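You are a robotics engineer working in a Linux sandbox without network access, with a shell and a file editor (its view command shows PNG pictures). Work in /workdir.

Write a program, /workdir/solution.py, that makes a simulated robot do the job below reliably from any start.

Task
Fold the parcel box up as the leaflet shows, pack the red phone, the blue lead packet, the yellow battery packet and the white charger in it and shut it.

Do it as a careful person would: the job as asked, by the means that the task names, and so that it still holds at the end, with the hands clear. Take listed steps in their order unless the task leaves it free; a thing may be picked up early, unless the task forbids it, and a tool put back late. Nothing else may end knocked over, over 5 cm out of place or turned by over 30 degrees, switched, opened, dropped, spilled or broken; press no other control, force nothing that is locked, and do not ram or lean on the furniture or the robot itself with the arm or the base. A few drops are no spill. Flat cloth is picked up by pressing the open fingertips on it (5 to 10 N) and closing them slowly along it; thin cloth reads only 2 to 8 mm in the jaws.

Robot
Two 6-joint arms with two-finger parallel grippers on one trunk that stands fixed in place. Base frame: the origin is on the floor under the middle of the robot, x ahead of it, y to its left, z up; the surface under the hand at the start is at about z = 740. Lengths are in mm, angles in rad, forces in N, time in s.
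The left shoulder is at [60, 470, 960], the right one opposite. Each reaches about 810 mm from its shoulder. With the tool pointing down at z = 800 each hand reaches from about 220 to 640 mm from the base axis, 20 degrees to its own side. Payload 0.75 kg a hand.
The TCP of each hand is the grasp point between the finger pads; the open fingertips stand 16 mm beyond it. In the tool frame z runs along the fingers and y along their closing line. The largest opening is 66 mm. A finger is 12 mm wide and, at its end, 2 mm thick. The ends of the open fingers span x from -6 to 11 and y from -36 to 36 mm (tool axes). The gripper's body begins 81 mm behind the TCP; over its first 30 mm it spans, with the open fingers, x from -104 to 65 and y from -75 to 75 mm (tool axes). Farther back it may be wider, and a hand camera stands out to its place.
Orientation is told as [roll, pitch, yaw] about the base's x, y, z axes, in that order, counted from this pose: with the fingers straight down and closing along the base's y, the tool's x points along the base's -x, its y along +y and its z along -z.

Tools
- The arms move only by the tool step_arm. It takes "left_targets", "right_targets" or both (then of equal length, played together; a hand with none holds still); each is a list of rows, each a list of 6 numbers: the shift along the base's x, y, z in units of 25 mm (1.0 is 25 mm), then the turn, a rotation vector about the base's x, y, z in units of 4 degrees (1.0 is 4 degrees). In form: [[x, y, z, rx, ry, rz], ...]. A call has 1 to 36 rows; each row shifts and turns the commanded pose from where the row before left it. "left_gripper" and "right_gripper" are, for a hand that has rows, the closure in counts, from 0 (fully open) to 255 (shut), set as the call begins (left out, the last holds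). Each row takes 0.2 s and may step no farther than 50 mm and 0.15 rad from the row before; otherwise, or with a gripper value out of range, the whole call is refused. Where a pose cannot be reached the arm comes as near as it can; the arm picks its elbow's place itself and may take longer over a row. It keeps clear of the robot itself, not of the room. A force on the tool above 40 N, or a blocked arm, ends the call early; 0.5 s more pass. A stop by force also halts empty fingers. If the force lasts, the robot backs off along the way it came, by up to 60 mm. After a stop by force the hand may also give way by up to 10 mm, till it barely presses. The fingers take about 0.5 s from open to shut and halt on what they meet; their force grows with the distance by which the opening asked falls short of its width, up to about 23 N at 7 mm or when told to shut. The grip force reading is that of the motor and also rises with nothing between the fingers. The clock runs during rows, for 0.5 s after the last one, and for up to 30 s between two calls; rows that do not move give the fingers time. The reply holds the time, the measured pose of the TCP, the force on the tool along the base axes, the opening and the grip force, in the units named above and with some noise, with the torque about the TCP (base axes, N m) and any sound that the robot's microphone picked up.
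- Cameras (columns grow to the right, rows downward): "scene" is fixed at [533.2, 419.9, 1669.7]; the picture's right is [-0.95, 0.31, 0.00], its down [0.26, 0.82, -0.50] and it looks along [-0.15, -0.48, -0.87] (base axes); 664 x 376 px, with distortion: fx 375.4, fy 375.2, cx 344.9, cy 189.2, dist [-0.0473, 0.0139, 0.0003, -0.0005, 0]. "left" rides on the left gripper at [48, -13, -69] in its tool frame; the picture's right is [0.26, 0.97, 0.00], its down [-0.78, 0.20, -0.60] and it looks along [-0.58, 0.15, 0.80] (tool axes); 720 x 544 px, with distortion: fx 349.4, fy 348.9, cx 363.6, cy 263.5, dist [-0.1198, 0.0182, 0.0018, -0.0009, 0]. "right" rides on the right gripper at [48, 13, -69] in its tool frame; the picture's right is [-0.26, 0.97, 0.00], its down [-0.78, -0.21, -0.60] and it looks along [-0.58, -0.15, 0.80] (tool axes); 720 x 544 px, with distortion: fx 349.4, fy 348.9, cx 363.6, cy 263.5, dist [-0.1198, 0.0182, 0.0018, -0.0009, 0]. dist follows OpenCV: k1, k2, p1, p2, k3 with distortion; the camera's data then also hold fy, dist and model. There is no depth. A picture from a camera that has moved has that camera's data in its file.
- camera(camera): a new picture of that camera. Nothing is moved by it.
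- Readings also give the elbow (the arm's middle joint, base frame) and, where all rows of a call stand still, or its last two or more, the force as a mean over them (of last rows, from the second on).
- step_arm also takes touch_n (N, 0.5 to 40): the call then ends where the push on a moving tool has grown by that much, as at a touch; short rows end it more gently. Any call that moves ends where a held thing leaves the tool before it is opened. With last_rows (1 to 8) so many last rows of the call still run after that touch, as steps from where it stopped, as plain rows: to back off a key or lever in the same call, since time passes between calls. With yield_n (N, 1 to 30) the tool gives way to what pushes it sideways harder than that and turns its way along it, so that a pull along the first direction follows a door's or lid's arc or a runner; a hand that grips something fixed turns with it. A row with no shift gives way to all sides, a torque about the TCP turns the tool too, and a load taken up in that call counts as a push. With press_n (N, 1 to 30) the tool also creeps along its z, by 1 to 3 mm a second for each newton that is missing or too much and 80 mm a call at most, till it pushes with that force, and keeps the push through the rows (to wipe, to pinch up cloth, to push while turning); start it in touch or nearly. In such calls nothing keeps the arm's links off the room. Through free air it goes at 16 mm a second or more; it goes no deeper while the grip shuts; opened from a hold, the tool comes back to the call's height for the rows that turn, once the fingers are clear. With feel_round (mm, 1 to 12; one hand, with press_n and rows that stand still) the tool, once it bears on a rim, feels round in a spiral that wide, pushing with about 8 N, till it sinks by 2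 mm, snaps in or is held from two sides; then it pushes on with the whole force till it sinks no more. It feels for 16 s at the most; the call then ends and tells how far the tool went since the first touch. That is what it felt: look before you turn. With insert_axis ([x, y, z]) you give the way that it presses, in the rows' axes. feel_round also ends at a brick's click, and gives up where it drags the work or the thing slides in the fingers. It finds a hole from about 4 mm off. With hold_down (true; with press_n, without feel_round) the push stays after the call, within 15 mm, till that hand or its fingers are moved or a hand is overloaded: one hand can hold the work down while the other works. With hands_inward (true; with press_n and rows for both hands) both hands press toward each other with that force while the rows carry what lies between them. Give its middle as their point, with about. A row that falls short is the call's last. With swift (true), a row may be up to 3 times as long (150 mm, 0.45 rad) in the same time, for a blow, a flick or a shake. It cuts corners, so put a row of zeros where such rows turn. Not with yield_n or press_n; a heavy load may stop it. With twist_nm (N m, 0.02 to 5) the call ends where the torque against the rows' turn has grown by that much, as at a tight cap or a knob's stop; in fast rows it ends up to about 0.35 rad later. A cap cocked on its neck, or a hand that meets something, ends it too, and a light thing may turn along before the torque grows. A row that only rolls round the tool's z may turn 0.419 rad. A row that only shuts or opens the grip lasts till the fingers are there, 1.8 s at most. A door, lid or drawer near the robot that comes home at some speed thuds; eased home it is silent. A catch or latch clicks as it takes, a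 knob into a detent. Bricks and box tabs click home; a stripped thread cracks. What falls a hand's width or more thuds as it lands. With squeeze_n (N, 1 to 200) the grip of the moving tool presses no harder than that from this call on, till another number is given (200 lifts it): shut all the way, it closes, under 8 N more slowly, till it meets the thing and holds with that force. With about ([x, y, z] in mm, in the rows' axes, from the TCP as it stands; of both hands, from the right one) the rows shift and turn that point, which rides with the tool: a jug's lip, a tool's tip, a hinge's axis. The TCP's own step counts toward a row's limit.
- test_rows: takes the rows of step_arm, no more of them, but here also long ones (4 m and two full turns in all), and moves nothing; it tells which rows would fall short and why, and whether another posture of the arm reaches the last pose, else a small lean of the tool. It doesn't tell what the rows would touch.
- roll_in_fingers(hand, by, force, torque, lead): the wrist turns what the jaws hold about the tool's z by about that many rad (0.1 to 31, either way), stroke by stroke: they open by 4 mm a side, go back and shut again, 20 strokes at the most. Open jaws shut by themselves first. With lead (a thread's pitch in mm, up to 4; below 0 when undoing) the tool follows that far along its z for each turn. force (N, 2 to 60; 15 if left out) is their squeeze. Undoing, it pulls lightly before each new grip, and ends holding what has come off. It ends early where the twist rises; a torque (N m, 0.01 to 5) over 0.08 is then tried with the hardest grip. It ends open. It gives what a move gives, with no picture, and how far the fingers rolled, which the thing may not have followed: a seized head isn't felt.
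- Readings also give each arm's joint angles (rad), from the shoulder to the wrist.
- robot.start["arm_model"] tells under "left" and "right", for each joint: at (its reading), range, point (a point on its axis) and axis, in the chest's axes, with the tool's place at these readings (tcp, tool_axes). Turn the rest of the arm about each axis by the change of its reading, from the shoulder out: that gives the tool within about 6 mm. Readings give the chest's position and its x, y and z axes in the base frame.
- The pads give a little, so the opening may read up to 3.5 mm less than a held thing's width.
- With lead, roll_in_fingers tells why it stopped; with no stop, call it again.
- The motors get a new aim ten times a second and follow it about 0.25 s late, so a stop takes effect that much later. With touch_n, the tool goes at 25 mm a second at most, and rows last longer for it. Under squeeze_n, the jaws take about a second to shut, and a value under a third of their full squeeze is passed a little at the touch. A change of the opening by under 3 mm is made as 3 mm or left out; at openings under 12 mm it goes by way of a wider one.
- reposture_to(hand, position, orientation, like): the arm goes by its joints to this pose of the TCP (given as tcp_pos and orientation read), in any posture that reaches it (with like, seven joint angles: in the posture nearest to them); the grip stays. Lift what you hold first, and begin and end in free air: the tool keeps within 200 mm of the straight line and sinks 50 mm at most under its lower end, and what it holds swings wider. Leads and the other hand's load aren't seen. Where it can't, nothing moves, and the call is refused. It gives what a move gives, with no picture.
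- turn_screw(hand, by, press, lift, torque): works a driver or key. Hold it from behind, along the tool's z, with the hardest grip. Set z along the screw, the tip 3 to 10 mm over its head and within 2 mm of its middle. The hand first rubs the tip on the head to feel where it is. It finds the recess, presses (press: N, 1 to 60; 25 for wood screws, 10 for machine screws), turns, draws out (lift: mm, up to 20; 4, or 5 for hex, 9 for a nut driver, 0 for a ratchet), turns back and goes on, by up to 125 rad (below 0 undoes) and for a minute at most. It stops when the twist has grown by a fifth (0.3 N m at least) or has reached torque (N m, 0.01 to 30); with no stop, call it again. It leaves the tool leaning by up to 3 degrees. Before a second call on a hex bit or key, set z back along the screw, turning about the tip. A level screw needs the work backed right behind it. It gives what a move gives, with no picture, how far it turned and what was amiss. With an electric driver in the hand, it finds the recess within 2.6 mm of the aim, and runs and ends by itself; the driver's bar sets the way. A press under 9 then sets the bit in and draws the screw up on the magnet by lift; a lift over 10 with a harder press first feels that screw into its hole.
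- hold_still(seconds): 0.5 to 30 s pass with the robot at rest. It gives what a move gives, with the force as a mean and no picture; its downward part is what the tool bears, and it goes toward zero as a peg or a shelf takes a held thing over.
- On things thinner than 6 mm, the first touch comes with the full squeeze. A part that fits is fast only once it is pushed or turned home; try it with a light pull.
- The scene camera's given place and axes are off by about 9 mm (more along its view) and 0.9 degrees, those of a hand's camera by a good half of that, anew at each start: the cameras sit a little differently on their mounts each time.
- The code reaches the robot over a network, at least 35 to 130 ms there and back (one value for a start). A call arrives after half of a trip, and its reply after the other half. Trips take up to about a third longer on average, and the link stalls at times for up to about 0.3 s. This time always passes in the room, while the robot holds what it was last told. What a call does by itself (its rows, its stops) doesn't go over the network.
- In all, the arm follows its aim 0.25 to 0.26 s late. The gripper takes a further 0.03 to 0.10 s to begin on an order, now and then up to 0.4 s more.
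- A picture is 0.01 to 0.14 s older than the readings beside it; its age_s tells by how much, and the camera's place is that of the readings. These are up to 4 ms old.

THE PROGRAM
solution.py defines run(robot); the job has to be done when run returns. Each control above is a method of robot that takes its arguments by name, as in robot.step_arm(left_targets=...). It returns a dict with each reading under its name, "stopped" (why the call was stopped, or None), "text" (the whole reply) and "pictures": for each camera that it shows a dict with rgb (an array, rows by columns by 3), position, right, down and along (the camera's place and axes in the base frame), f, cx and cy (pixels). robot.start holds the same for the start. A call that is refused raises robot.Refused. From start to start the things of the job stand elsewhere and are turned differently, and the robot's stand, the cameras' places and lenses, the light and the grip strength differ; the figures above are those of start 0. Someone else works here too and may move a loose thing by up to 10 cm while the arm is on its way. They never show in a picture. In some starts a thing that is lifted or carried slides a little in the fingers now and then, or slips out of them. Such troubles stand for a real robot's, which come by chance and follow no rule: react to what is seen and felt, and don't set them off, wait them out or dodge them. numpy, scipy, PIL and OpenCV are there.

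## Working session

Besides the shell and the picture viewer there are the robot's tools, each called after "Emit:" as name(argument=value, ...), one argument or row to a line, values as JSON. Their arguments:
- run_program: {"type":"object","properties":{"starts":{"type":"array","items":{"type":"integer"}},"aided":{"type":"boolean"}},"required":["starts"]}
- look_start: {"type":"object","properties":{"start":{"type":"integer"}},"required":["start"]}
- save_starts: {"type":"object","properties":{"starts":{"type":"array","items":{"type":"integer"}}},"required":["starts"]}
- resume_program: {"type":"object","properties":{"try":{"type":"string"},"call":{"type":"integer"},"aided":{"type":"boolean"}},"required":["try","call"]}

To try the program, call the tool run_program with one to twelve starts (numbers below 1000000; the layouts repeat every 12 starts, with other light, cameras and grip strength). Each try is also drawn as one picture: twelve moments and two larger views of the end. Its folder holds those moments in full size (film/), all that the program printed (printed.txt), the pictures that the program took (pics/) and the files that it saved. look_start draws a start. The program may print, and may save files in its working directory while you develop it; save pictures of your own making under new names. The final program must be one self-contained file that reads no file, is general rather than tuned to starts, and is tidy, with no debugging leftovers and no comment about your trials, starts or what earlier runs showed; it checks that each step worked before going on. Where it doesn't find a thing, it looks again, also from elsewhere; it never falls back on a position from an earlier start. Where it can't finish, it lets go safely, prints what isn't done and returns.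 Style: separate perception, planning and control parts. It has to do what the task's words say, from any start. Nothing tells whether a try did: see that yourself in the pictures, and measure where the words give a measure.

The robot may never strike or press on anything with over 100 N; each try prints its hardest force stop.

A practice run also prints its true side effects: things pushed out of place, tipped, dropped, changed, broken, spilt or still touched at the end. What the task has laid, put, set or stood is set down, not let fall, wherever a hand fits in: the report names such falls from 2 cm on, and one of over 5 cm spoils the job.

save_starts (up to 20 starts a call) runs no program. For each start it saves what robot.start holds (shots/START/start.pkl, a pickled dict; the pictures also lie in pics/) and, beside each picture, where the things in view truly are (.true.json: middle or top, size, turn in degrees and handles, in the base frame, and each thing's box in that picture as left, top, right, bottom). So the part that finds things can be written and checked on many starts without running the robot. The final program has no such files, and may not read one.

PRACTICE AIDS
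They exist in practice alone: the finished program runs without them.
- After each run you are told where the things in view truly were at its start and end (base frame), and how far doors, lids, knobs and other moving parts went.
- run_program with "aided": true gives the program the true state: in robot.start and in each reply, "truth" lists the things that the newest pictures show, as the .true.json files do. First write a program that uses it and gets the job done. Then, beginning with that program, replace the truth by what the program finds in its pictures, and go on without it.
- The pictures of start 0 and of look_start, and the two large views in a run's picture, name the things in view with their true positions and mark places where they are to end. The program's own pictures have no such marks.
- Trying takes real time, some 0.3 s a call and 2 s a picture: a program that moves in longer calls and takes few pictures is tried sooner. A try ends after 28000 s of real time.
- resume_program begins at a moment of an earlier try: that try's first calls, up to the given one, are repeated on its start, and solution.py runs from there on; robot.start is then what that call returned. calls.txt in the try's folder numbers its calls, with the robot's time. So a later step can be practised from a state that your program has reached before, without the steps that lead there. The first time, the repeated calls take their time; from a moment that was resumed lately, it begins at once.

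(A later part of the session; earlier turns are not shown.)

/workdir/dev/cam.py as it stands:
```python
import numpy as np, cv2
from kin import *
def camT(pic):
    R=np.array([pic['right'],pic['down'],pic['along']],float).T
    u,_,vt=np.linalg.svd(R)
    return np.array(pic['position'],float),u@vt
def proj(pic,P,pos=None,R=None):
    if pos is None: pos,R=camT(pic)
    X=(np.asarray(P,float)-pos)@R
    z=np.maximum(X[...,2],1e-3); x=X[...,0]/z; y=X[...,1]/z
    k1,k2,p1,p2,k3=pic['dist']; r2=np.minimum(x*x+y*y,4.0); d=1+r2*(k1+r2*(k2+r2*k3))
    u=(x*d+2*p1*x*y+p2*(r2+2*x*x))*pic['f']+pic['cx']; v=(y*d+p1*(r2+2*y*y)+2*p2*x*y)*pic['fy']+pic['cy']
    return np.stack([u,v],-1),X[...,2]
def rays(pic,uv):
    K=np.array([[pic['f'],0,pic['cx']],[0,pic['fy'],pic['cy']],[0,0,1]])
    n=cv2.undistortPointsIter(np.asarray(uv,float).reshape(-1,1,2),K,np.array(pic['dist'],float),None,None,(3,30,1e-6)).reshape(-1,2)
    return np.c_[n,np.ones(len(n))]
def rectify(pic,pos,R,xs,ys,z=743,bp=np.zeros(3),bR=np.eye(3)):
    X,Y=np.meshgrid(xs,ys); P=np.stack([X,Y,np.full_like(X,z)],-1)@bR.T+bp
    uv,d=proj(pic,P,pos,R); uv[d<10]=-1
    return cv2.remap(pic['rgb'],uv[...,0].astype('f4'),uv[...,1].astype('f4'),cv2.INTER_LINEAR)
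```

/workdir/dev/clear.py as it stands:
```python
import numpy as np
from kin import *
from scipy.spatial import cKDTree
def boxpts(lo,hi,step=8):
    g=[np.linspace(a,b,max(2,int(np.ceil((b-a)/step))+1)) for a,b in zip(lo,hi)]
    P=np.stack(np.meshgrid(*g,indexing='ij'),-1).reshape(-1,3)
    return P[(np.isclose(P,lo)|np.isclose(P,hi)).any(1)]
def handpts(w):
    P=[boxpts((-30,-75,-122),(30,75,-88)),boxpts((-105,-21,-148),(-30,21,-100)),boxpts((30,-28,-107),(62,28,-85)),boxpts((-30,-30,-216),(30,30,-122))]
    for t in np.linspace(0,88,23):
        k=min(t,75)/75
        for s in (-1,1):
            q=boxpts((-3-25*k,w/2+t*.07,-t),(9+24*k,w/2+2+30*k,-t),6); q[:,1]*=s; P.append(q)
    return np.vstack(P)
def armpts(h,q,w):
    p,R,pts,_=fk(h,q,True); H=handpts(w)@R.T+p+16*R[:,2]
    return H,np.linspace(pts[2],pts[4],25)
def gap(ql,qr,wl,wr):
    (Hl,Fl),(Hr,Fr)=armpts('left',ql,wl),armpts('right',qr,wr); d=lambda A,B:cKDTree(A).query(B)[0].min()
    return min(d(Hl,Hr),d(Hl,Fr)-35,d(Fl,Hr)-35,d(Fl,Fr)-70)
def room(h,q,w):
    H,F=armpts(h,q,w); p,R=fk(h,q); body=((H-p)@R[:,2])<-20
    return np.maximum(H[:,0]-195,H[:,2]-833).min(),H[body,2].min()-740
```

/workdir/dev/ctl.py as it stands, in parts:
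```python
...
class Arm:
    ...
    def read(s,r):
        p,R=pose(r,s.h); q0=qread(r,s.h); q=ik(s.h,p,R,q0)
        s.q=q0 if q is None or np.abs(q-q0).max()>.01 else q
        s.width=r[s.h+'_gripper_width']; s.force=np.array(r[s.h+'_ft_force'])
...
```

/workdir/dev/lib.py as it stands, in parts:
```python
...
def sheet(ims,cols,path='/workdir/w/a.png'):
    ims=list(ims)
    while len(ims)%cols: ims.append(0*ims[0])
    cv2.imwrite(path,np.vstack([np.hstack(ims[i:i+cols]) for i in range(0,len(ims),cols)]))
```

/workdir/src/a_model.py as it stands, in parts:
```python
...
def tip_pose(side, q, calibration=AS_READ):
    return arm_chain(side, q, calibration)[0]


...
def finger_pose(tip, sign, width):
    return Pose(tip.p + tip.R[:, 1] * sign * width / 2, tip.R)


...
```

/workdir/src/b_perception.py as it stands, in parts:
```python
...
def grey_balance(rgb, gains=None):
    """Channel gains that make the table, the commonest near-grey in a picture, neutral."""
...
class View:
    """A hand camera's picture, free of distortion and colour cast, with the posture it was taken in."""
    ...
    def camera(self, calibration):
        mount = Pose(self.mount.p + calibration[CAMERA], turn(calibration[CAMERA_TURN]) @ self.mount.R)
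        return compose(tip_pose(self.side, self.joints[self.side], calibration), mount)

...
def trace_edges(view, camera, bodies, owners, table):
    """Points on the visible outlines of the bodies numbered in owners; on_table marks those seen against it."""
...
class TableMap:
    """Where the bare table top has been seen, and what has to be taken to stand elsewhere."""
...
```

```bash
cd /workdir; sed -n 215,415p dev/ctl.py; cat dev/close_ok.py
```

```text
    g.line(h,[P(L*c(th0)+9,max(L*s(th0)-12,1)+8),P(L*c(th0)+9,max(L*s(th0)-12,1))],grip=0)
    g.line(h,ps,step=10); g.say(tag+' over',h)
    if F: g.line(h,[P(r*c(th1),r*s(th1)+1.3,(0,0,-F))]); g.say(tag+' press',h)
    p=g.arm[h].goal()
    g.line(h,[(*p,g.arm[h].F)]*int(wait*5+1))
    g.line(h,[P(r*c(t)+3*s(t),r*s(t)-3*c(t)) for t in np.arange(th1-20,85,-20)]+[P(18,r),P(25,L+20)],step=14,free=True); g.say(tag+' rest',h)
def park(g,h):
    s=1 if h=='left' else -1; p,R=g.arm[h].goal()
    if p[2]<850: g.line(h,[(np.r_[p[:2],850],R)],step=25)
    g.go(h,[400,200 if s>0 else -400,900],tool(-90*s,10))
def ear(g,h,sx,sy,e0=-18,e1=115,wait=4,lean=30,r=42,z=9):
    R=tool(-90*sy,lean); pt=(-3,np.sign(R[0,1]*sx)*33,0)
    def P(e,o=1.3,z=z):
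        c,s=np.cos(np.radians(e)),np.sin(np.radians(e))
        return W(g,[sx*(101.5-r*s+o*c),sy*(78.3+r*c+o*s),z+6],R,pt)
    g.go(h,*P(e0,14,80)[:2],grip=0); g.line(h,[P(e0,14)],step=12,free=True)
    g.line(h,[P(e) for e in np.linspace(e0,e1,10)]+[P(e1)]*int(wait*5),step=10); g.say(f'ear{sx}{sy} in',h)
    g.line(h,[P(90),P(50,6),P(50,10,80)],step=15,free=True); g.say(f'ear{sx}{sy} rest',h)
cs=lambda t:(np.cos(np.radians(t)),np.sin(np.radians(t)))
def strip(g,h,flip=-1,x=0,y0=-81.7,az=-90,L=114.5,top=88,wait=4,push=14):
    n=Rz(az)@np.array([1.,0,0]); H=np.array([x,y0,1.3]); R=hand(az,-10,flip); pt=(3,np.sign(R[:,1]@n)*33,0)
    P=lambda u,z,Fu=0,Fz=0:W(g,H+n*u+[0,0,z],hand(az,np.interp(u,[20,90],[-22,-10]),flip),pt,n*Fu+[0,0,Fz])
    g.go(h,*P(L+9,75)[:2],grip=0); g.line(h,[P(L+9,7)],step=12,free=True)
    g.line(h,[P(L+9,-1.3),P(L+9,-1.3,0,-6),P(L,-1.3,-push,-6)],step=3); g.say('push',h)
    ps=[]
    for t in (2,5,10,15,20):
        c,s=cs(t); f=np.interp(t,[2,20],[push*.8,7]); ps.append(P(L*c,L*s-1.3,-f*c,3-f*s))
    g.line(h,ps,step=5); g.say('20',h); ps=[]
    for t in np.r_[30:top:10,top]:
        c,s=cs(t); ps.append(P(L*c,L*s-np.interp(t,[20,60],[2,18]),np.interp(t,[20,60,80],[-6,-2,0])))
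    g.line(h,ps+[ps[-1]]*int(wait*5),step=10); g.say('top',h)
    g.line(h,[P(50,L*.8),P(L*.85,L*.7),P(L*.85,L+5)],step=15,free=True); g.say('rest',h)
def roll(g,h,flip=-1,lean=22,x=0):
    az=-90; n=Rz(az)@np.array([1.,0,0]); H=np.array([x,-81.7,1.3])
    def P(u,z,ro,y,F=0):
        R=hand(az,ro,flip,lean); return W(g,H+n*u+[0,0,z],R,(6,np.sign(R[:,1]@n)*y,0),n*F)
    g.line(h,[P(100,118,-18,-35),P(100,62,-18,-35)],step=15,free=True,grip=0)
    g.line(h,[P(95*cs(t)[0],95*cs(t)[1],-18,-35) for t in (45,60,75,90)],step=10); g.say('wall',h)
    for fs in ((15,30,45),(60,75,90),(100,)):
        g.line(h,[P(-40*cs(f)[1],55+40*cs(f)[0],-18,-34,0) for f in fs],step=8); g.say(f'f{fs[-1]}',h)
    g.look('right')
    for w,z,ro in ((42,34,-18),(34,27,-10),(24,23,-5),(14,21,0)):
        g.line(h,[P(0,z,ro,w/2)]*3,grip=count(w),squeeze_n=200); g.say(f'w{w}',h)
        if w==42: rise(g,'right',70); g.line('right',[W(g,[0,110,90],tool(-90,25))],step=20)
    g.line(h,[P(-1,20,0,5)]*8,grip=255); g.say('shut',h); g.look('right')
    g.line(h,[P(-3.3,20,0,0)]*3,grip=count(30)); g.line(h,[P(-3.3,85,0,0)],step=15,free=True); g.say('rest',h)

def inbox(g,h,pt):
    p,R=g.arm[h].tip(); return Rz(-g.st['yaw'])@(p+R@np.array(pt,float)-g.st['bp'])
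def sweep(g,h,H,az,L,flip,th0,th1,wait,tag='',lean=0,r=42):
    n=Rz(az)@np.array([1.,0,0]); H=np.array([*H,1.3]); R=hand(az,-2,flip,lean); pt=(9 if lean>3 else -3 if lean<-3 else 3,np.sign(R[:,1]@n)*33,0)
    P=lambda u,z,F=(0,0,0):W(g,H+n*u+[0,0,z],R,pt,F); c=lambda t:np.cos(np.radians(t)); s=lambda t:np.sin(np.radians(t))
    ps=[]
    for t in np.r_[np.arange(th0,th1,10),th1]:
        if t<=90: k=L-7; ps.append(P(k*c(t),max(k*s(t)-(k-r)*1.5,1)))
        else: ps.append(P(r*c(t)+1.3*s(t),r*s(t)-1.3*c(t)))
    g.line(h,[P(L*c(th0)+9,max(L*s(th0)-12,1)+8),P(L*c(th0)+9,max(L*s(th0)-12,1))],grip=0)
    g.line(h,ps,step=10); F=np.zeros(2); t=th1; T=np.array([r*c(t)+1.3*s(t),r*s(t)-1.3*c(t)]); held=0
    for i in range(14):
        b=inbox(g,h,pt)-H; m=np.array([b@n,b[2]]); th=np.degrees(np.arctan2(m[1],m[0])+np.arcsin(1.3/np.linalg.norm(m)))%360
        if i==0 or held>=wait/1.5-1: g.say(f'{tag} th {th:.0f} r {np.linalg.norm(m):.0f} F {F}',h)
        if abs(th-th1)>2: F+=.6*(T-m); F*=min(1,22/np.linalg.norm(F))
        else: held+=1
        if held>=wait/1.5: break
        g.line(h,[P(*T,n*F[0]+[0,0,F[1]])]*5)
    g.line(h,[P(*T)]+[P(r*c(t)+3*s(t),r*s(t)-3*c(t)) for t in np.arange(th1-20,105,-20)]+[P(-8,r),P(-8,L+8),P(15,L+25)],step=14,free=True); g.say(tag+' rest',h)
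def ear(g,h,sx,sy,e0=-28,lean=30,r=42,z=15,wend=20,wait=6):
    R=tool(-90*sy,lean); sg=np.sign(R[0,1]*sx)
    Q=lambda u,v,y,z=z:W(g,[sx*(101.5-u),sy*(78.3-v),z],R,(-3,sg*y,0))
    def P(e,o=1.3,z=z):
        c,s=cs(e); return Q(r*s-o*c,-r*c-o*s,33,z)
    g.go(h,*P(e0,12,85)[:2],grip=0); g.line(h,[P(e0,12)],step=12,free=True)
    g.line(h,[P(e) for e in np.linspace(e0,108,9)]+[P(108)]*6,step=10); g.say(f'ear{sx}{sy} in',h)
    g.line(h,[Q(40,-66,33),Q(30,-66,-33),Q(30,0,-33),Q(30,30,-33)],step=12); g.say('pass2',h)
    g.line(h,[Q(wend/2-1.3,38,0)]*int(wait*5),grip=count(wend)); g.say('pinch',h)
    g.line(h,[Q(20,45,0),Q(-8,45,33,45),Q(4,45,33,45),Q(4,45,33,45),Q(-4,45,33,50),Q(-4,45,33,85)],grip=0,step=12,free=True); g.say('rest',h)

def front(g,h,flip=-1,x=0,skip=0):
    az=-90; n=Rz(az)@np.array([1.,0,0]); H=np.array([x,-81.7,1.3])
    if not skip: lift(g,h,(x,-136.7),az,59.5,flip,'inner',d=1,ro=25); sync(g)
    def P(u,z,ro,y,F=(0,0)):
        R=hand(az,ro,flip); return W(g,H+n*u+[0,0,z],R,(3,np.sign(R[:,1]@n)*y,0),n*F[0]+[0,0,F[1]])
    L=56; r=38; k=L-7
    g.line(h,[P(58+L+8,9,-2,33),P(58+L+8,1,-2,33)],grip=0)
    g.line(h,[P(58+L*cs(t)[0],L*cs(t)[1]-d,-2,33,(-F,0)) for t,d,F in ((10,8.7,5),(20,8.7,5),(35,9,4),(50,10,3))],step=6); g.say('sweep50',h)
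    g.line(h,[P(58+L*cs(t)[0],L*cs(t)[1]-d,-2,33,(-F,0)) for t,d,F in ((65,15,2),(80,20,1),(90,22,0))],step=8); g.say('sweep',h)
    g.line(h,[P(58,33,0,0)]*7,grip=255,squeeze_n=200); g.say('pinch',h)
    def C(fw,ps,F=0): return P(57*cs(fw)[0]+33*cs(ps)[0],57*cs(fw)[1]+33*cs(ps)[1],ps-90,0,(-F*cs(fw)[1],F*cs(fw)[0]))
    g.line(h,[C(5,90,4),C(15,90,6),C(30,90,4)],step=5); g.say('30',h)
    g.line(h,[C(45,90,3),C(60,90,2),C(75,86,2)]+[C(90,84,2)]*20,step=8); g.say('up',h)
    g.line(h,[C(70,90),P(30,80,0,0)],step=10); g.line(h,[P(30,80,0,0),P(30,80,0,0),P(30,120,-5,0)],grip=0,step=15,free=True); g.say('let go',h)
def roll(g,h,flip=-1,lean=0,x=0):
    az=-90; n=Rz(az)@np.array([1.,0,0]); H=np.array([x,-81.7,1.3])
    def P(u,z,ro,y,F=0):
        R=hand(az,ro,flip,lean); return W(g,H+n*u+[0,0,z],R,(6,np.sign(R[:,1]@n)*y,0),n*F)
    C=lambda fw,ps,r=40:P(56*cs(fw)[0]+r*cs(ps)[0],56*cs(fw)[1]+r*cs(ps)[1],-18,-35)
    g.line(h,[P(65,135,-18,-35),P(65,82,-18,-35)],step=15,free=True,grip=0)
    for cfg in (((52,90),(70,110)),((85,140),(88,165)),((88,190),)):
        g.line(h,[C(*c) for c in cfg],step=8); g.say(f'{cfg[-1]}',h)
    g.look('right'); p,R=g.arm['right'].goal(); g.line('right',[(p,R),W(g,[0,30,20],tool(-90,33)),W(g,[0,110,90],tool(-90,25))],step=20); g.say('alone',h)
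    for w,z,ro in ((42,34,-18),(34,27,-10),(24,23,-5),(14,21,0)):
        g.line(h,[P(0,z,ro,w/2)]*3,grip=count(w),squeeze_n=200); g.say(f'w{w}',h)
    g.line(h,[P(-1,20,0,5)]*8,grip=255); g.say('shut',h); g.look('right')
    g.line(h,[P(-3.3,20,0,0)]*3,grip=count(30)); g.line(h,[P(-3.3,85,0,0)],step=15,free=True); g.say('rest',h)

def FP(g,x=0,flip=-1,lean=0):
    az=-90; n=Rz(az)@np.array([1.,0,0]); H=np.array([x,-81.7,1.3])
    def P(u,z,ro,y,F=(0,0)):
        R=hand(az,ro,flip,lean); return W(g,H+n*u+[0,0,z],R,(3,np.sign(R[:,1]@n)*y,0),n*F[0]+[0,0,F[1]])
    return P

def hold(g,h,xy,az,lean=33,F=22,w=66,z=2.6,spin=0):
    R=tool(az,lean,spin); pt=((-3 if spin else 9) if lean>3 else 3,0,0); P=lambda dz,F=0:W(g,[*xy,z+dz],R,pt,(0,0,-F))
    g.go(h,*P(75)[:2],grip=count(w)); g.line(h,[P(8)],step=12,free=True); g.line(h,[P(0),P(0,F)],step=4)
def BP(g,flip=1,x=0,lean=0):
    """poses in the lid's plane of motion: y,z in box frame; pad>0 = outer finger"""
    n=np.array([0,1.,0])
    def P(y,z,ro,pad,F=(0,0)):
        R=hand(90,ro,flip,lean); return W(g,[x,y,z],R,(3,np.sign(R[:,1]@n)*pad,0),[0,F[0],F[1]])
    return P
def back(g,h,flip=1,lam=40):
    P=BP(g,flip); L=257.4; y0=81.6
    g.go(h,*P(y0+L+10,75,-10,33)[:2],grip=0); g.line(h,[P(y0+L+10,8,-10,33)],step=12,free=True)
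    g.line(h,[P(y0+L+10,0,-10,33),P(y0+L+10,0,-10,33,(0,-6)),P(y0+L,0,-10,33,(-9,-6))],step=3); g.say('push',h)
    def E(t,f,d): c,s=cs(t); return P(y0+L*c,L*s-d,-10,33,(-f*c,2-f*s))
    g.line(h,[E(2,8,0),E(5,6,0),E(10,5,0),E(20,4,1)],step=6); g.say('20',h)
    g.line(h,[E(t,f,d) for t,f,d in ((30,3,4),(40,2,8),(50,1,12),(60,0,16))],step=12); g.say('60',h)
    g.line(h,[E(t,0,20) for t in (70,80,88)],step=12); g.say('88',h)
    def Q(l,w): c,s=cs(l); return P(y0-182*s+1.3*c,56.5+182*c,-10-l*.5,w/2)
    g.line(h,[Q(0,30)]*3,grip=count(30))
    for l in (15,30,lam): g.line(h,[Q(l-7,30),Q(l,30)],step=8); g.say(f'lid{l}',h)
    g.line(h,[Q(lam,30)]*15); g.line(h,[Q(20,30),Q(0,30)]+[P(y0+237*cs(t)[0],237*cs(t)[1],-10,15) for t in (80,70)]+[P(y0+290*cs(65)[0],290*cs(65)[1],-10,15)],step=14,free=True); g.say('rest',h)
def back(g,h,flip=1,lam=40):
    P=BP(g,flip); y0=81.6
    g.line(h,[P(352,40,-20,33),P(352,14,-42,33)],step=12,turn=6); g.line(h,[P(350,4,-42,33)],step=5,free=True)
    def E(t,r,ro): c,s=cs(t); return P(y0+r*c,r*s+3,ro,33)
    g.line(h,[E(0,242,-42)],step=6); g.say('under',h)
    g.line(h,[E(5,241,-42),E(10,240,-42),E(20,238,-42)],step=8); g.say('20',h)
    g.line(h,[E(30,236,-40),E(40,234,-35),E(50,232,-30),E(60,232,-25)],step=12); g.say('60',h)
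    g.line(h,[E(70,232,-20),E(80,232,-20),E(90,232,-20)],step=12); g.say('90',h)
    def Q(l,w): c,s=cs(l); return P(y0-177*s,56.5+177*c,-20-l*.3,w/2)
    g.line(h,[Q(0,34)]*3,grip=count(34))
    for l in (15,30,lam): g.line(h,[Q(l-7,34),Q(l,34)],step=8); g.say(f'lid{l}',h)
    g.line(h,[Q(lam,34)]*15); g.line(h,[Q(20,34),Q(0,34)]+[P(y0+232*cs(t)[0],232*cs(t)[1],-20,17) for t in (80,70)]+[P(y0+300*cs(65)[0],300*cs(65)[1],-10,17)],step=14,free=True); g.say('rest',h)
def tow(g,h,C,yaw,lean=15):
    """pinch the front wall and pull the box to C"""
    P=FP(g,lean=0); g.go(h,*P(-3.3,120,0,0)[:2],grip=count(50)); g.line(h,[P(-3.3,70,0,0)],step=12,free=True); g.line(h,[P(-3.3,35,0,0)],step=8,free=True)
    g.line(h,[P(-3.3,35,0,0)]*5,grip=255,squeeze_n=200); g.say('pinched',h)
    g.st['bp']=np.array([*C,740.]); g.st['yaw']=yaw; P=FP(g)
    g.line(h,[P(-3.3,35,0,0)],step=10); g.say('towed',h)
    g.line(h,[P(-3.3,35,0,0)]*3,grip=count(50)); g.line(h,[P(-3.3,110,0,0)],step=15,free=True); g.say('free',h)
def pack(g,h,it,xy,lean=14):
    a=g.arm[h]; c=np.array([*it['centre'][:2],740.]); w,l,ht=it['size']; zt=ht/2-2; best=None
    for az in (it['yaw']+90,it['yaw']-90):
        for sp in (0,180):
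            R=tool(az,lean,sp); q=a.solve(c+[0,0,zt],R); q2=a.solve(*W(g,[*xy,zt],tool(90,lean,sp))[:2])
            if ok(q,.1) and ok(q2,.05):
                s=np.abs(q-q2)[3:].sum()+sp/90
                if best is None or s<best[0]: best=(s,R,sp)
    _,R,sp=best; pt=(3,0,0)
    g.go(h,*at(c+[0,0,130],R,pt)[:2],grip=0); g.line(h,[at(c+[0,0,40],R,pt)],step=14,free=True); g.line(h,[at(c+[0,0,zt],R,pt)],step=8)
    g.line(h,[at(c+[0,0,zt],R,pt)]*5,grip=255,squeeze_n=200); g.say('grip',h,False)
    g.line(h,[at(c+[0,0,110],R,pt)],step=12); Q=lambda z:W(g,[*xy,z+zt+2.6],tool(90,lean,sp),pt)
    g.go(h,*Q(100)[:2]); g.line(h,[Q(35)],step=12,free=True); g.line(h,[Q(-2)],step=5); g.say('down',h,False)
    g.line(h,[Q(-1)]*2,grip=count(w+6)); g.line(h,[Q(100)],step=12,free=True)
    for t in g.r['truth']:
        if t['name']==it['name']: print(t['name'],Rz(-g.st['yaw'])@(np.array(t['centre'])-g.st['bp']),t['yaw'],t['tilt'],'want',xy)
def local(g,h,ymin=137):
    import flatfit
    a=g.arm[h]; pic=g.look(h,'local')
    if not pic: return
    sync(g); e=g.pics[-1]; pos,R=truecam(e,a.mnt,a.off); M=Rz(g.st['yaw']); p0,R0_=M.T@(pos-g.st['bp']),M.T@R
    S=flatfit.segs; flatfit.segs=lambda:np.array([s for s in S() if s[:,1].min()>ymin and not any(k*s[:,0].min()>97 and k*s[:,0].max()>97 for k in g.st.get('up',()))])
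    p1,R1,d=flatfit.fit(pic,p0,R0_,flatfit.feats(pic),(50,30,20,12,8,5,4)); flatfit.segs=S
    t=M.T@(a.tip()[0]-a.bias-g.st['bp']); t1=p1+R1@R0_.T@(t-p0); a.bias=M@(t1-t)
    print('local',h,a.bias,'rot',np.degrees(M@rv(R1@R0_.T)),len(d['px']),'%.2f'%np.median(np.abs(d['px'])),np.sqrt(np.diag(d['cov']))[:3])
def over(g,h,H,az,L,flip,th0,th1,wait,tag=''):
    sweep(g,h,H,az,L,flip,th0,th1,wait,tag,r=L-11)
def boxpose(g,c='scene'):
    g.look(c); sync(g)
def lift(g,h,H,az,L,flip,tag='',z=2.6,ro=32,sq=18,wait=2,d=None):
    n=Rz(az)@np.array([1.,0,0]); H=np.array([*H,z]); a=g.arm[h]
    if d is None: d=min((66-L)/2,7)
    def PB(ro,w,F,dz=0,Fl=0):
        R=hand(az,ro,flip); return W(g,H-n*(d+1)+[0,0,dz],R,(3,-np.sign(R[:,1]@n)*(w/2+1),0),np.array([0,0,-F])-n*Fl)
    g.go(h,*PB(-2,66,0,75)[:2],grip=0); g.line(h,[PB(-2,66,0,8)],free=True,step=12)
    g.line(h,[PB(-2,66,0),PB(-2,66,20)],step=3)
    w=L+d; g.line(h,[PB(-2,w,22,0,4)]*5,grip=count(w-20),squeeze_n=sq); g.say(tag+' shut',h)
    w=a.width+1; g.line(h,[PB(ro*.6,w-1,22,0,4)]+[PB(ro,w-3,22,0,4)]*int(1+wait*5),turn=4); g.say(tag+' top',h)
    g.line(h,[PB(ro*.7,w,8),PB(ro*.4,w,4)],turn=5,squeeze_n=6)
    g.line(h,[PB(ro*.2,66,0,3),PB(0,66,0,8)],grip=0,turn=5); g.say(tag+' rel',h)
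def flapsweep(g,h,th0=19,th1=105,w=24):
    P=BP(g,1); L=48.5; y0=290.5
    E=lambda t,d,F=0:P(y0+L*cs(t)[0]+d*.47,1.3+L*cs(t)[1]-d,-25,w/2,(-F,0))
    g.go(h,*P(y0+L+14,90,-25,w/2)[:2],grip=count(w)); g.line(h,[P(y0+L+14,8,-25,w/2)],step=12,free=True)
    g.line(h,[E(th0,9,3),E(35,9,3),E(50,10,2)]+[P(y0+37*cs(t)[0]+1.3,1.3+37*cs(t)[1],-25,w/2,(-2,0)) for t in (65,80,95)+(th1,)*20],step=7); g.say('flap',h)
    g.line(h,[P(y0+25,38,-25,w/2),P(y0+45,30,-25,w/2),P(y0+80,30,-25,w/2)] if 0 else [P(y0+8,40,-25,w/2),P(y0+22,62,-25,w/2),P(y0+50,110,-25,w/2)],step=12,free=True); g.say('flap rest',h)
def lidpt(bw,lam,r,o=1.3):
    c,s=cs(bw); c2,s2=cs(bw+lam); return np.array([0,81.6+55.2*c+r*c2+o*s2,1.3+55.2*s+r*s2-o*c2])
def flappt(al,ph,l,o=1.3):
    c,s=cs(ph-al); return lidpt(90,90-al,153.7,0)+[0,-l*c-o*s,-l*s+o*c]
import sys; sys.path.insert(0,'/workdir/dev')
from ctl import *
def run(robot):
    g=Rig(robot,('047_start7',352)); h='left'; r='right'
    try:
        g.st.update(bp=np.array([408,115,740.]),yaw=178); P=BP(g,1); PL=BP(g,1)
        LQ=lambda y,z:W(g,[0,y,z],tool(90,62),(-3,0,0))
        S=lambda al,bw=90,rr=50,ro=-46,o=1.3:P(*lidpt(bw,90-al,rr,o)[1:],ro,-35)
        def C(al,ph,a,l,dz=0):
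            U=lidpt(90,90-al,153.7-a); L=flappt(al,ph,l); d=U-L; m=(U+L)/2
            return PL(m[1],m[2]+dz,np.degrees(np.arctan2(d[2],d[1])),0),count(np.linalg.norm(d))
        g.line(h,[LQ(-125,45),LQ(-140,170)],free=True,step=14); g.line(h,[C(38,58,32,38,40)[0]],grip=0,step=20,turn=6,free=True); g.look(h)
        g.line(h,[C(38,58,32,38,5)[0]],free=True)
        for c in ((34,66,32,37),(31,80,33,36),(29,95,34,35),(27,110,35,33),(21,110,35,31),(17,107,35,29),(12,101,35,24)):
            p,w=C(*c); g.line(h,[p,p],grip=w,step=5); g.say(f'{c}',h)
        g.look(h); U=lambda al,ro,w,F=0:PL(*lidpt(90,90-al,125)[1:],ro,w/2,(0,-F))
        g.line(h,[U(10,8,42)]); g.line(h,[U(9,8,66)]*3,grip=0); g.say('open',h)
        g.line(h,[U(0,5,66),U(0,5,66,8)]+[U(0,5,66,8)]*20,step=4); g.say('shut',h)
        g.line(r,[S(40,70,80,-46,20),S(40,50,120,-35,40)],step=10); g.say('free',r)
        rise(g,h,100); g.say('free',h); robot.hold_still(seconds=25); g.done(); g.look(h); g.say('end',r); g.look(r); g.look('scene')
    finally: g.save()
```

```bash
cd /workdir; for r in 021 025 026 028 029 030 031 033 037 038 043 044 047; do echo "=== $r"; cat runs/${r}_start7/solution.py | tail -n +3; done 2>/dev/null | cut -c1-330
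```

```text
=== 021
def run(robot):
    g=Rig(robot,('019_start7',13)); h='right'
    try:
        boxpose(g,'right'); g.arm[h].bias=np.array([-4.,0,0]); park(g,h)
        hold(g,'left',(20,-72),90); g.say('hold','left'); sync(g)
        lift(g,h,(-101.5,50),180,55.1,1,'far'); sync(g)
        sweep(g,h,(-101.5,50),180,55.1,1,15,170,6,'far',F=4); g.look('left'); g.look(h)
    finally: g.save()
=== 025
def run(robot):
    g=Rig(robot,('021_start7',26)); h='right'
    try:
        boxpose(g,'left')
        sweep(g,h,(-101.5,50),180,55.1,1,15,152,6,'far'); rise(g,h,30); park(g,h); rise(g,'left')
        hold(g,'left',(-15,-62),90); sync(g)
        lift(g,h,(101.5,55),0,55.1,1,'near'); sync(g)
        sweep(g,h,(101.5,55),0,55.1,1,15,152,6,'near'); g.look(h)
        rise(g,h,30); park(g,h); rise(g,'left'); hold(g,'left',(0,-55),90); sync(g); drag(g,'left',(390,-95),-180,22); sync(g)
        for sx in (1,-1): ear(g,h,sx,1)
        g.look(h); rise(g,'left'); park(g,'left'); hold(g,h,(0,72),-90,33); sync(g)
        for sx in (1,-1): ear(g,'left',sx,-1,lean=33)
        g.look('left'); g.look(h)
    finally: g.save()
=== 026
def run(robot):
    g=Rig(robot,('025_start7',105)); h='right'
    try:
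        boxpose(g,'left'); rise(g,h,80); park(g,h); hold(g,'left',(0,-108),90,25); sync(g)
        ear(g,h,-1,1); rise(g,'left'); park(g,'left'); hold(g,h,(0,40),-90,33,w=6); sync(g)
        h='left'; strip(g,h); g.look('right'); sync(g); roll(g,h,lean=0); g.look(h)
    finally: g.save()
=== 028
def run(robot):
    g=Rig(robot,('027_start7',137)); h='left'
    try:
        boxpose(g,'left'); front(g,h,skip=1); g.look('right'); sync(g); roll(g,h); g.look(h)
    finally: g.save()
=== 029
def run(robot):
    g=Rig(robot,('028_start7',141)); h='left'
    try:
        boxpose(g,'left'); P=FP(g); r=34
        A=lambda t,F=(0,0),du=0:P(61.6+r*cs(t)[0]+du,r*cs(t)[1]+2,-5,11,F)
        g.line(h,[A(80)]*3,grip=count(22),squeeze_n=200); g.line(h,[A(105),A(120),A(135)],step=10); g.say('135',h)
        g.line(h,[A(150),A(165),A(177,(0,-4))],step=10); g.say('177',h)
        g.line(h,[A(177,(0,-16))]); g.say('press',h)
        g.line(h,[A(177,(-8,-16),-3)]); g.say('drag',h)
        g.line(h,[A(177,(-14,-16),-6)]*10); g.say('drag',h)
        g.line(h,[A(170),A(150),A(120),A(90),P(55,75,-5,11)],step=14,free=True); g.say('rest',h); g.look(h)
    finally: g.save()
=== 030
def run(robot):
    g=Rig(robot,('029_start7',150)); h='left'
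    try:
        boxpose(g,'left'); rise(g,'right',15); hold(g,'right',(0,20),-90,33,w=12,F=25); P=FP(g)
        g.line(h,[P(58,75,0,0),P(58,36,0,0)],grip=0,free=True); g.line(h,[P(60,36,0,0)]*7,grip=255); g.say('pinch',h)
        def C(fw,ps,F=0):
            c,s=cs(fw); c2,s2=cs(fw+8); return P(55*c+6.6*c2+35*cs(ps)[0],55*s+6.6*s2+35*cs(ps)[1],ps-90,0,(-F*s,F*c))
        g.line(h,[C(5,90,4),C(15,90,7),C(30,90,5)],step=5); g.say('30',h)
        g.line(h,[C(45,90,4),C(60,90,3),C(75,88,3)]+[C(85,86,3)]*15,step=8); g.say('up',h)
        g.line(h,[C(60,90),C(50,90)],step=10); g.line(h,[P(15,85,0,0),P(15,85,0,0),P(15,120,-5,0)],grip=0,step=15,free=True); g.say('let go',h)
        g.line(h,[P(70,110,-18,33)],step=15)
        rise(g,'right',15); hold(g,'right',(0,76),-90,33,w=12,F=22); sync(g); P=FP(g)
        g.line(h,[P(62,50,-28,33),P(62,30,-28,33)],step=15,free=True)
        g.line(h,[P(45,30,-28,33,(-3,0)),P(33,38,-28,33,(-3,0)),P(20,40,-25,33,(-3,0)),P(1,36,-20,33,(-4,0))],step=8); g.say('wall',h); g.look('right')
        for w,z,ro in ((46,36,-18),(42,30,-14),(36,25,-8),(28,22,-3),(20,20,0),(13,20,0)):
            g.line(h,[P(1.3,z,ro,w/2,(-4,0))]*3,grip=count(w)); g.say(f'w{w}',h)
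        g.line(h,[P(1.3,20,0,5,(-2,0))]*8,grip=255); g.say('shut',h)
        g.line(h,[P(-3.3,20,0,0)]*3,grip=0); g.line(h,[P(-3.3,85,0,0)],step=15,free=True); g.say('rest',h); g.look(h)
    finally: g.save()
=== 031
def run(robot):
    g=Rig(robot,('030_start7',161)); h='left'
    try:
        boxpose(g,'left'); P=FP(g); g.line(h,[P(70,135,-18,-35)],step=15)
        rise(g,'right',15); hold(g,'right',(0,76),-90,33,w=12,F=22); sync(g); P=FP(g)
        C=lambda fw,ps,r=40,F=(0,0):P(56*cs(fw)[0]+r*cs(ps)[0],56*cs(fw)[1]+r*cs(ps)[1],-18,-35,F)
        g.line(h,[P(65,135,-18,-35),P(65,80,-18,-35)],step=15,free=True,grip=0)
        for cfg in (((52,90),(70,110)),((85,140),(88,165)),((88,185),)):
            g.line(h,[C(*c) for c in cfg],step=8); g.say(f'{cfg[-1]}',h)
        for w,z,ro in ((55,37,-18),(45,37,-18),(41,28,-18),(35,24,-14),(27,22,-8),(18,20,-3),(12,20,0)):
            u=1.3+(w-45 if w>45 else 0)
            g.line(h,[P(u,z,ro,w/2,(-5,-3))]*3,grip=count(w),squeeze_n=200); g.say(f'w{w}',h)
            if w==41: g.look('right')
        g.line(h,[P(1.3,20,0,5,(-2,0))]*8,grip=255); g.say('shut',h)
        g.line(h,[P(-3.3,20,0,0)]*3,grip=0); g.line(h,[P(-3.3,85,0,0)],step=15,free=True); g.say('rest',h); g.look(h)
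    finally: g.save()
=== 033
def run(robot):
    g=Rig(robot,('031_start7',181)); h='left'; r='right'
    try:
        boxpose(g,'left'); P=FP(g)
        g.line(h,[P(-1,23,0,4,(0,-8))]*3); g.say('pinch',h)
        rise(g,r,90); R=hand(180,26,1,0)
        Q=lambda dz,F=0:W(g,[88,-77,61+dz],R,(3,0,0),(0,0,-F))
        g.go(r,*W(g,[95,-10,120],R)[:2],grip=255); g.line(r,[Q(25),Q(8)],free=True); g.look(r)
        g.line(r,[Q(0),Q(-1,10)],step=4); g.say('10',r)
        g.line(r,[Q(-2,20)]*3,step=4); g.say('20',r)
        for sq in (14,8):
            g.line(h,[P(-1,22,0,4,(0,-8))]*4,grip=255,squeeze_n=sq); g.say(f'sq{sq}',h)
        g.line(r,[Q(-3,26)]*3,step=4); g.say('26',r)
        g.line(h,[P(-3.3,22,0,0)]*3,grip=count(30)); g.say("open",h); rise(g,r,40); g.say('up',r); g.line(h,[P(-3.3,85,0,0)],step=15,free=True); g.say('rest',h); g.look(h)
    finally: g.save()
=== 037
def run(robot):
    g=Rig(robot,('034_start7',203)); h='left'; r='right'
    try:
        g.arm[r].bias=np.array([-2.,-9,0])
        boxpose(g,'left'); lift(g,r,(0,290.5),90,48.5,1,'flap',d=10,ro=32)
        back(g,r,lam=40); g.look('left')
    finally: g.save()
=== 038
IT=[({'name': 'blue lead packet', 'centre': [414.0, 263.0, 750.0], 'size': [42.0, 85.0, 20.0], 'yaw': 144.0},(-3,5)),
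({'name': 'red phone', 'centre': [289.0, 369.0, 748.0], 'size': [49.0, 112.0, 17.0], 'yaw': -99.0},(52,5)),
({'name': 'yellow battery packet', 'centre': [570.0, 366.0, 748.0], 'size': [44.0, 66.0, 16.0], 'yaw': 21.0},(-55,37)),
({'name': 'white charger', 'centre': [302.0, 276.0, 752.0], 'size': [40.0, 52.0, 24.0], 'yaw': 53.0},(-55,-28))]
def run(robot):
    g=Rig(robot,('037_start7',224)); h='left'; r='right'
    try:
        g.arm[r].bias=np.array([-3.,0,0])
        boxpose(g,'left'); g.go(r,[380,-400,1020],hand(-90,0,1)); rise(g,h,100)
        tow(g,h,(350,-20),180); sync(g)
        for it,xy in IT: pack(g,h,it,xy)
        g.look(h); tow(g,h,(405,100),180); g.look(h)
    finally: g.save()
=== 043
def run(robot):
    g=Rig(robot,('039_start7',287)); h='left'; r='right'
    try:
        g.look(r); g.arm[r].bias=np.array([-2.,-4,0]); g.st.update(bp=np.array([406.5,96,740]),yaw=180)
        lift(g,r,(98,253),0,47.5,1,'wing',d=11); over(g,r,(98,253),0,47.5,1,17,170,6,'wing')
        rise(g,r,40); rise(g,h,8); R=tool(90,33); Q=lambda y,z,F=0:W(g,[8,y,z],R,(3,0,0),(0,0,-F)); g.line(h,[Q(164,13),Q(164,5.6),Q(164,5.6,20)],step=6)
        g.arm[r].bias=np.array([-4.,0,0])
        lift(g,r,(-98,253),180,47.5,-1,'wing2',d=11); over(g,r,(-98,253),180,47.5,-1,17,170,6,'wing2')
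        g.look(r)
    finally: g.save()
=== 044
def run(robot):
    g=Rig(robot,('043_start7',322)); h='left'; r='right'
    try:
        boxpose(g,r); g.arm[r].bias=np.array([-3.,-4,0]); p,R=g.arm[r].goal(); g.line(r,[(p+[0,-110,50],R)],step=20)
        flapsweep(g,r); p,R=g.arm[r].goal(); g.line(r,[(p+[0,-50,60],R)],step=20)
        Q=lambda y,z:W(g,[8,y,z],tool(90,33),(3,0,0)); g.line(h,[Q(164,5.6),Q(157,38),Q(137,64),Q(100,120)],step=10); g.go(h,*W(g,[0,-130,130],tool(90,60))[:2],grip=count(30)); g.say('free',h); g.look(h)
        R=lambda l:tool(-90,l); g.go(r,*W(g,[0,340,130],R(68))[:2],grip=count(40)); g.line(r,[W(g,[0,320,45],R(68))],step=15,free=True); g.look(r)
        g.line(r,[W(g,[0,268,45],R(68))],step=10); g.say('under',r)
        for ps in (((15,8),(30,12),(45,15)),((60,17),(75,18),(90,20)),((90,30),(90,40)),((90,50),(90,58))):
            g.line(r,[W(g,lidpt(b,l,128),R(68 if b<90 else 68-(l-20)*.5),(-3 if b<60 else 3,0,0)) for b,l in ps],step=10); g.say(f'{ps[-1]}',r)
        g.look(h); g.look('scene')
    finally: g.save()
=== 047
def run(robot):
    g=Rig(robot,('046_start7',347)); h='left'; r='right'
    try:
        g.st.update(bp=np.array([408,116,740.]),yaw=178); P=BP(g,1)
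        RP=lambda al,bw=90,o=1.3:W(g,lidpt(bw,90-al,104,o),tool(-90,52),(9,0,0))
        LP=lambda al,ph,l=25,o=1.3:W(g,flappt(al,ph,l,o),tool(90,62),(-3,0,0))
        LQ=lambda y,z:W(g,[0,y,z],tool(90,62),(-3,0,0))
        g.line(r,[RP(45),RP(65),RP(65,70),RP(65,50),RP(65,40,30)],step=14); g.say('rel',r)
        S=lambda al,bw=90,rr=50,ro=-46,o=1.3:P(*lidpt(bw,90-al,rr,o)[1:],ro,-35)
        g.go(r,*S(60,45,70,-46,40)[:2],grip=0); g.look(r)
        g.line(r,[S(60,50,60,-46,10),S(60,70,55),S(60,90),S(45)],step=10); g.say('45',r)
        g.line(r,[S(30)]*4); g.say('30',r); g.say('',h,False)
        g.look(h); sync(g)
        g.line(h,[LQ(-125,45),LQ(-125,105),LP(30,58,25,14)],free=True,step=14); g.look(h)
        g.line(h,[LP(30,58),LP(29,80),LP(28,100),LP(27,112)],step=4); g.say('flap',h); g.say('',r,False)
        g.line(h,[LP(24,112,26),LP(20,112,26),LP(17,110,26),LP(14,106,22)],step=5); g.say('in',h)
        g.line(r,[S(20,90,50,-42),S(10,90,50,-38)]); g.say('10',r); g.look(h)
        g.line(h,[LQ(-70,72),LQ(-90,76),LQ(-140,95)]); g.say('off',h)
        g.line(r,[S(0,90,50,-35),S(-4,90,50,-35)]+[S(-8,90,50,-35)]*15,step=5); g.say('shut',r)
        rise(g,r,90); g.say('free',r); robot.hold_still(seconds=10); g.done(); g.look(h); g.say('end',r); g.look('scene')
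    finally: g.save()
```

```bash
cd /workdir; cat w/c4.py | head -70; python -c "
import pickle
P=pickle.load(open('runs/050_start3/pics.pkl','rb'))
for i,e in enumerate(P): print(i,e['c'],e['tag'],e['width'],end=' ; ')
print(e.keys(), e['pic'].keys())
" 2>&1 | cut -c1-6000
```

```text
import sys; sys.path.insert(0,'dev')
from ctl import *
P=pickle.load(open('runs/050_start3/pics.pkl','rb')); out=[]
for h,i in(('right',-1),('left',-1),('right',-3),('right',-2)):
    e=[e for e in P if e['c']==h][i]; w=e['width'][h]; p,Rt=fk(h,e['q'][h]); p=p+16*Rt[:,2]; pos,R=camT(e['pic'])
    im=np.clip(255*(e['pic']['rgb']/255.)**.5,0,255).astype('u1')[:,:,::-1]
    for s in (-1,1):
        C=np.array([[x,s*(w/2+y),0] for x,y in((-3,0),(9,0),(9,2),(-3,2))]); uv,_=proj(e['pic'],p+C@Rt.T,pos,R); c=uv.mean(0).astype(int)
        cr=cv2.resize(im[c[1]-45:c[1]+45,c[0]-45:c[0]+45],None,fx=4,fy=4,interpolation=cv2.INTER_CUBIC)
        cv2.polylines(cr,[((uv-c+45.5)*4).astype(int)],True,(0,255,0),1); out.append(cr[::-1,::-1])
    print(h,w)
cv2.imwrite('w/a.png',np.vstack([np.hstack(out[:4]),np.hstack(out[4:])]))
0 right 3  {'left': 66.0, 'right': 66.0} ; 1 right 5  {'left': 66.0, 'right': 66.0} ; 2 right 8  {'left': 66.0, 'right': 66.0} ; 3 right 10  {'left': 66.0, 'right': 66.0} ; 4 right 12  {'left': 66.0, 'right': 66.0} ; 5 right 14  {'left': 66.0, 'right': 66.0} ; 6 right 17  {'left': 66.0, 'right': 66.0} ; 7 right 19  {'left': 66.0, 'right': 66.0} ; 8 right 21  {'left': 66.0, 'right': 66.0} ; 9 right 23  {'left': 66.0, 'right': 66.0} ; 10 right 25  {'left': 66.0, 'right': 66.0} ; 11 right 27  {'left': 66.0, 'right': 66.0} ; 12 right 29  {'left': 66.0, 'right': 66.0} ; 13 right 31  {'left': 66.0, 'right': 66.0} ; 14 right 33  {'left': 66.0, 'right': 66.0} ; 15 right 35  {'left': 66.0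, 'right': 66.0} ; 16 right 37  {'left': 66.0, 'right': 66.0} ; 17 right 39  {'left': 66.0, 'right': 66.0} ; 18 right 41  {'left': 66.0, 'right': 66.0} ; 19 right 43  {'left': 66.0, 'right': 66.0} ; 20 right 45  {'left': 66.0, 'right': 66.0} ; 21 right 47  {'left': 66.0, 'right': 66.0} ; 22 right 49  {'left': 66.0, 'right': 66.0} ; 23 right 51  {'left': 66.0, 'right': 66.0} ; 24 right 53  {'left': 66.0, 'right': 66.0} ; 25 right 55  {'left': 66.0, 'right': 66.0} ; 26 right 58  {'left': 66.0, 'right': 66.0} ; 27 right 60  {'left': 66.0, 'right': 66.0} ; 28 right 63  {'left': 66.0, 'right': 66.0} ; 29 right 65  {'left': 66.0, 'right': 66.0} ; 30 right 67  {'left': 66.0, 'right': 66.0} ; 31 right 69  {'left': 66.0, 'right': 66.0} ; 32 right 71  {'left': 66.0, 'right': 66.0} ; 33 right 73  {'left': 66.0, 'right': 66.0} ; 34 right 75  {'left': 66.0, 'right': 66.0} ; 35 right 77  {'left': 66.0, 'right': 66.0} ; 36 right 81  {'left': 66.0, 'right': 66.0} ; 37 right 83  {'left': 66.0, 'right': 66.0} ; 38 right 85  {'left': 66.0, 'right': 66.0} ; 39 right 87  {'left': 66.0, 'right': 66.0} ; 40 right 89  {'left': 66.0, 'right': 66.0} ; 41 right 92  {'left': 66.0, 'right': 0.0} ; 42 right 94  {'left': 66.0, 'right': 33.0} ; 43 right 96  {'left': 66.0, 'right': 66.0} ; 44 left 99  {'left': 66.0, 'right': 66.0} ; 45 left 101  {'left': 66.0, 'right': 66.0} ; 46 left 103  {'left': 66.0, 'right': 66.0} ; 47 left 105  {'left': 66.0, 'right': 66.0} ; 48 left 108  {'left': 66.0, 'right': 66.0} ; 49 left 110  {'left': 66.0, 'right': 66.0} ; 50 left 112  {'left': 66.0, 'right': 66.0} ; 51 left 114  {'left': 66.0, 'right': 66.0} ; 52 left 116  {'left': 66.0, 'right': 66.0} ; 53 left 118  {'left': 66.0, 'right': 66.0} ; 54 left 120  {'left': 66.0, 'right': 66.0} ; 55 left 122  {'left': 66.0, 'right':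 66.0} ; 56 left 124  {'left': 66.0, 'right': 66.0} ; 57 left 126  {'left': 66.0, 'right': 66.0} ; 58 left 128  {'left': 66.0, 'right': 66.0} ; 59 left 130  {'left': 66.0, 'right': 66.0} ; 60 left 132  {'left': 66.0, 'right': 66.0} ; 61 left 135  {'left': 66.0, 'right': 66.0} ; 62 left 137  {'left': 66.0, 'right': 66.0} ; 63 left 139  {'left': 66.0, 'right': 66.0} ; 64 left 141  {'left': 66.0, 'right': 66.0} ; 65 left 143  {'left': 66.0, 'right': 66.0} ; 66 left 145  {'left': 66.0, 'right': 66.0} ; 67 left 147  {'left': 66.0, 'right': 66.0} ; 68 left 149  {'left': 66.0, 'right': 66.0} ; 69 left 151  {'left': 66.0, 'right': 66.0} ; 70 left 154  {'left': 66.0, 'right': 66.0} ; 71 left 157  {'left': 66.0, 'right': 66.0} ; 72 left 159  {'left': 66.0, 'right': 66.0} ; 73 left 161  {'left': 66.0, 'right': 66.0} ; 74 left 163  {'left': 66.0, 'right': 66.0} ; 75 left 165  {'left': 66.0, 'right': 66.0} ; 76 left 167  {'left': 66.0, 'right': 66.0} ; 77 left 169  {'left': 66.0, 'right': 66.0} ; 78 left 171  {'left': 66.0, 'right': 66.0} ; 79 left 173  {'left': 66.0, 'right': 66.0} ; 80 left 177  {'left': 66.0, 'right': 66.0} ; 81 left 179  {'left': 66.0, 'right': 66.0} ; 82 left 181  {'left': 66.0, 'right': 66.0} ; 83 left 183  {'left': 65.8, 'right': 66.0} ; 84 left 185  {'left': 66.0, 'right': 66.0} ; 85 left 188  {'left': 0.0, 'right': 66.0} ; 86 left 190  {'left': 33.0, 'right': 66.0} ; 87 left 192  {'left': 66.0, 'right': 66.0} ; dict_keys(['c', 'pic', 'tag', 'q', 'tip', 'width', 'truth']) dict_keys(['position', 'right', 'down', 'along', 'f', 'cx', 'cy', 'fy', 'dist', 'model', 'age_s', 'rgb'])
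```

```bash
cd /workdir; time python w/f1.py
```

```text
[-13.   2. -27.  -1.] -1.78 0.91 | [-13.   2. -27.   1.] -1.11 0.80 | [-10.   1. -19.  -1.] -1.80 0.88 | [-10.   1. -19.   1.] -0.98 0.78 | [ -7.   1. -10.  -1.] -1.73 0.60 | [ -7.   1. -10.   1.] -0.82 0.73 | [-4.  0. -1. -1.] -1.62 0.39 | [-4.  0. -1.  1.] -0.62 0.61 | [-2.  0. -0. -1.] -0.93 0.53 | [-2.  0. -0.  1.] -0.02 0.45 | [ 1.  0.  0. -1.] 0.03 0.14 | [1. 0. 0. 1.] 0.22 0.21 | [ 4.  0. -0. -1.] 0.03 0.13 | [ 4.  0. -0.  1.] 0.18 0.20 | [ 7.  0. -0. -1.] 0.04 0.17 | [ 7.  0. -0.  1.] 0.16 0.17 | [ 9.  3. -1. -1.] 0.39 0.49 | [ 9.  3. -1.  1.] 0.26 0.33 | [12.  6. -9. -1.] -0.45 0.49 | [12.  6. -9.  1.] -0.63 0.50 | [ 15.  10. -20.  -1.] -1.64 0.46 | [ 15.  10. -20.   1.] -1.77 0.43 | [ 18.  13. -28.  -1.] -2.09 0.25 | 
left [-2.1  1.7  2.2  0.4 -0.1 -0.7] [1.9 2.6 2.1 1.6 0.5 1.2] right [-2.2  1.1  3.  -1.1  0.   0.3] [3.1 2.4 5.9 1.3 0.8 0.8]
real	0m3.947s
user	0m3.559s
sys	0m0.609s
```

```bash
cd /workdir; cat > w/f2.py <<'EOF'
exec(open('/workdir/dev/lib.py').read())
P=pickle.load(open('runs/050_start9/pics.pkl','rb')); out=[]
M={'right':(-1.1,-3.6,-6.1),'left':(-2.4,1.2,0.5)}
for i in (43,42,41,87):
    e=P[i]; h=e['c']; v=View(h,e['pic'],e['q'],e['width'],grey_balance(e['pic']['rgb']))
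    c=np.zeros(26); c[CAMERA]=M[h]; tip=tip_pose(h,v.joints[h],c)
    im=np.clip(255*(np.exp(v.light)/765)**.4,0,255).astype('u1'); im=cv2.cvtColor(im,cv2.COLOR_GRAY2BGR)
    bodies=[(FINGER_ENDS[s],finger_pose(tip,s,v.widths[h])) for s in(-1,1)]
    ed=trace_edges(v,v.camera(c),bodies,(0,1),TableMap())
    for uv in ed.uv: cv2.circle(im,tuple(uv.astype(int)),1,(0,255,0),-1)
    out.append(im[::-1,::-1])
sheet(out,2)
EOF
python w/f2.py
```

```text
(no output)
```

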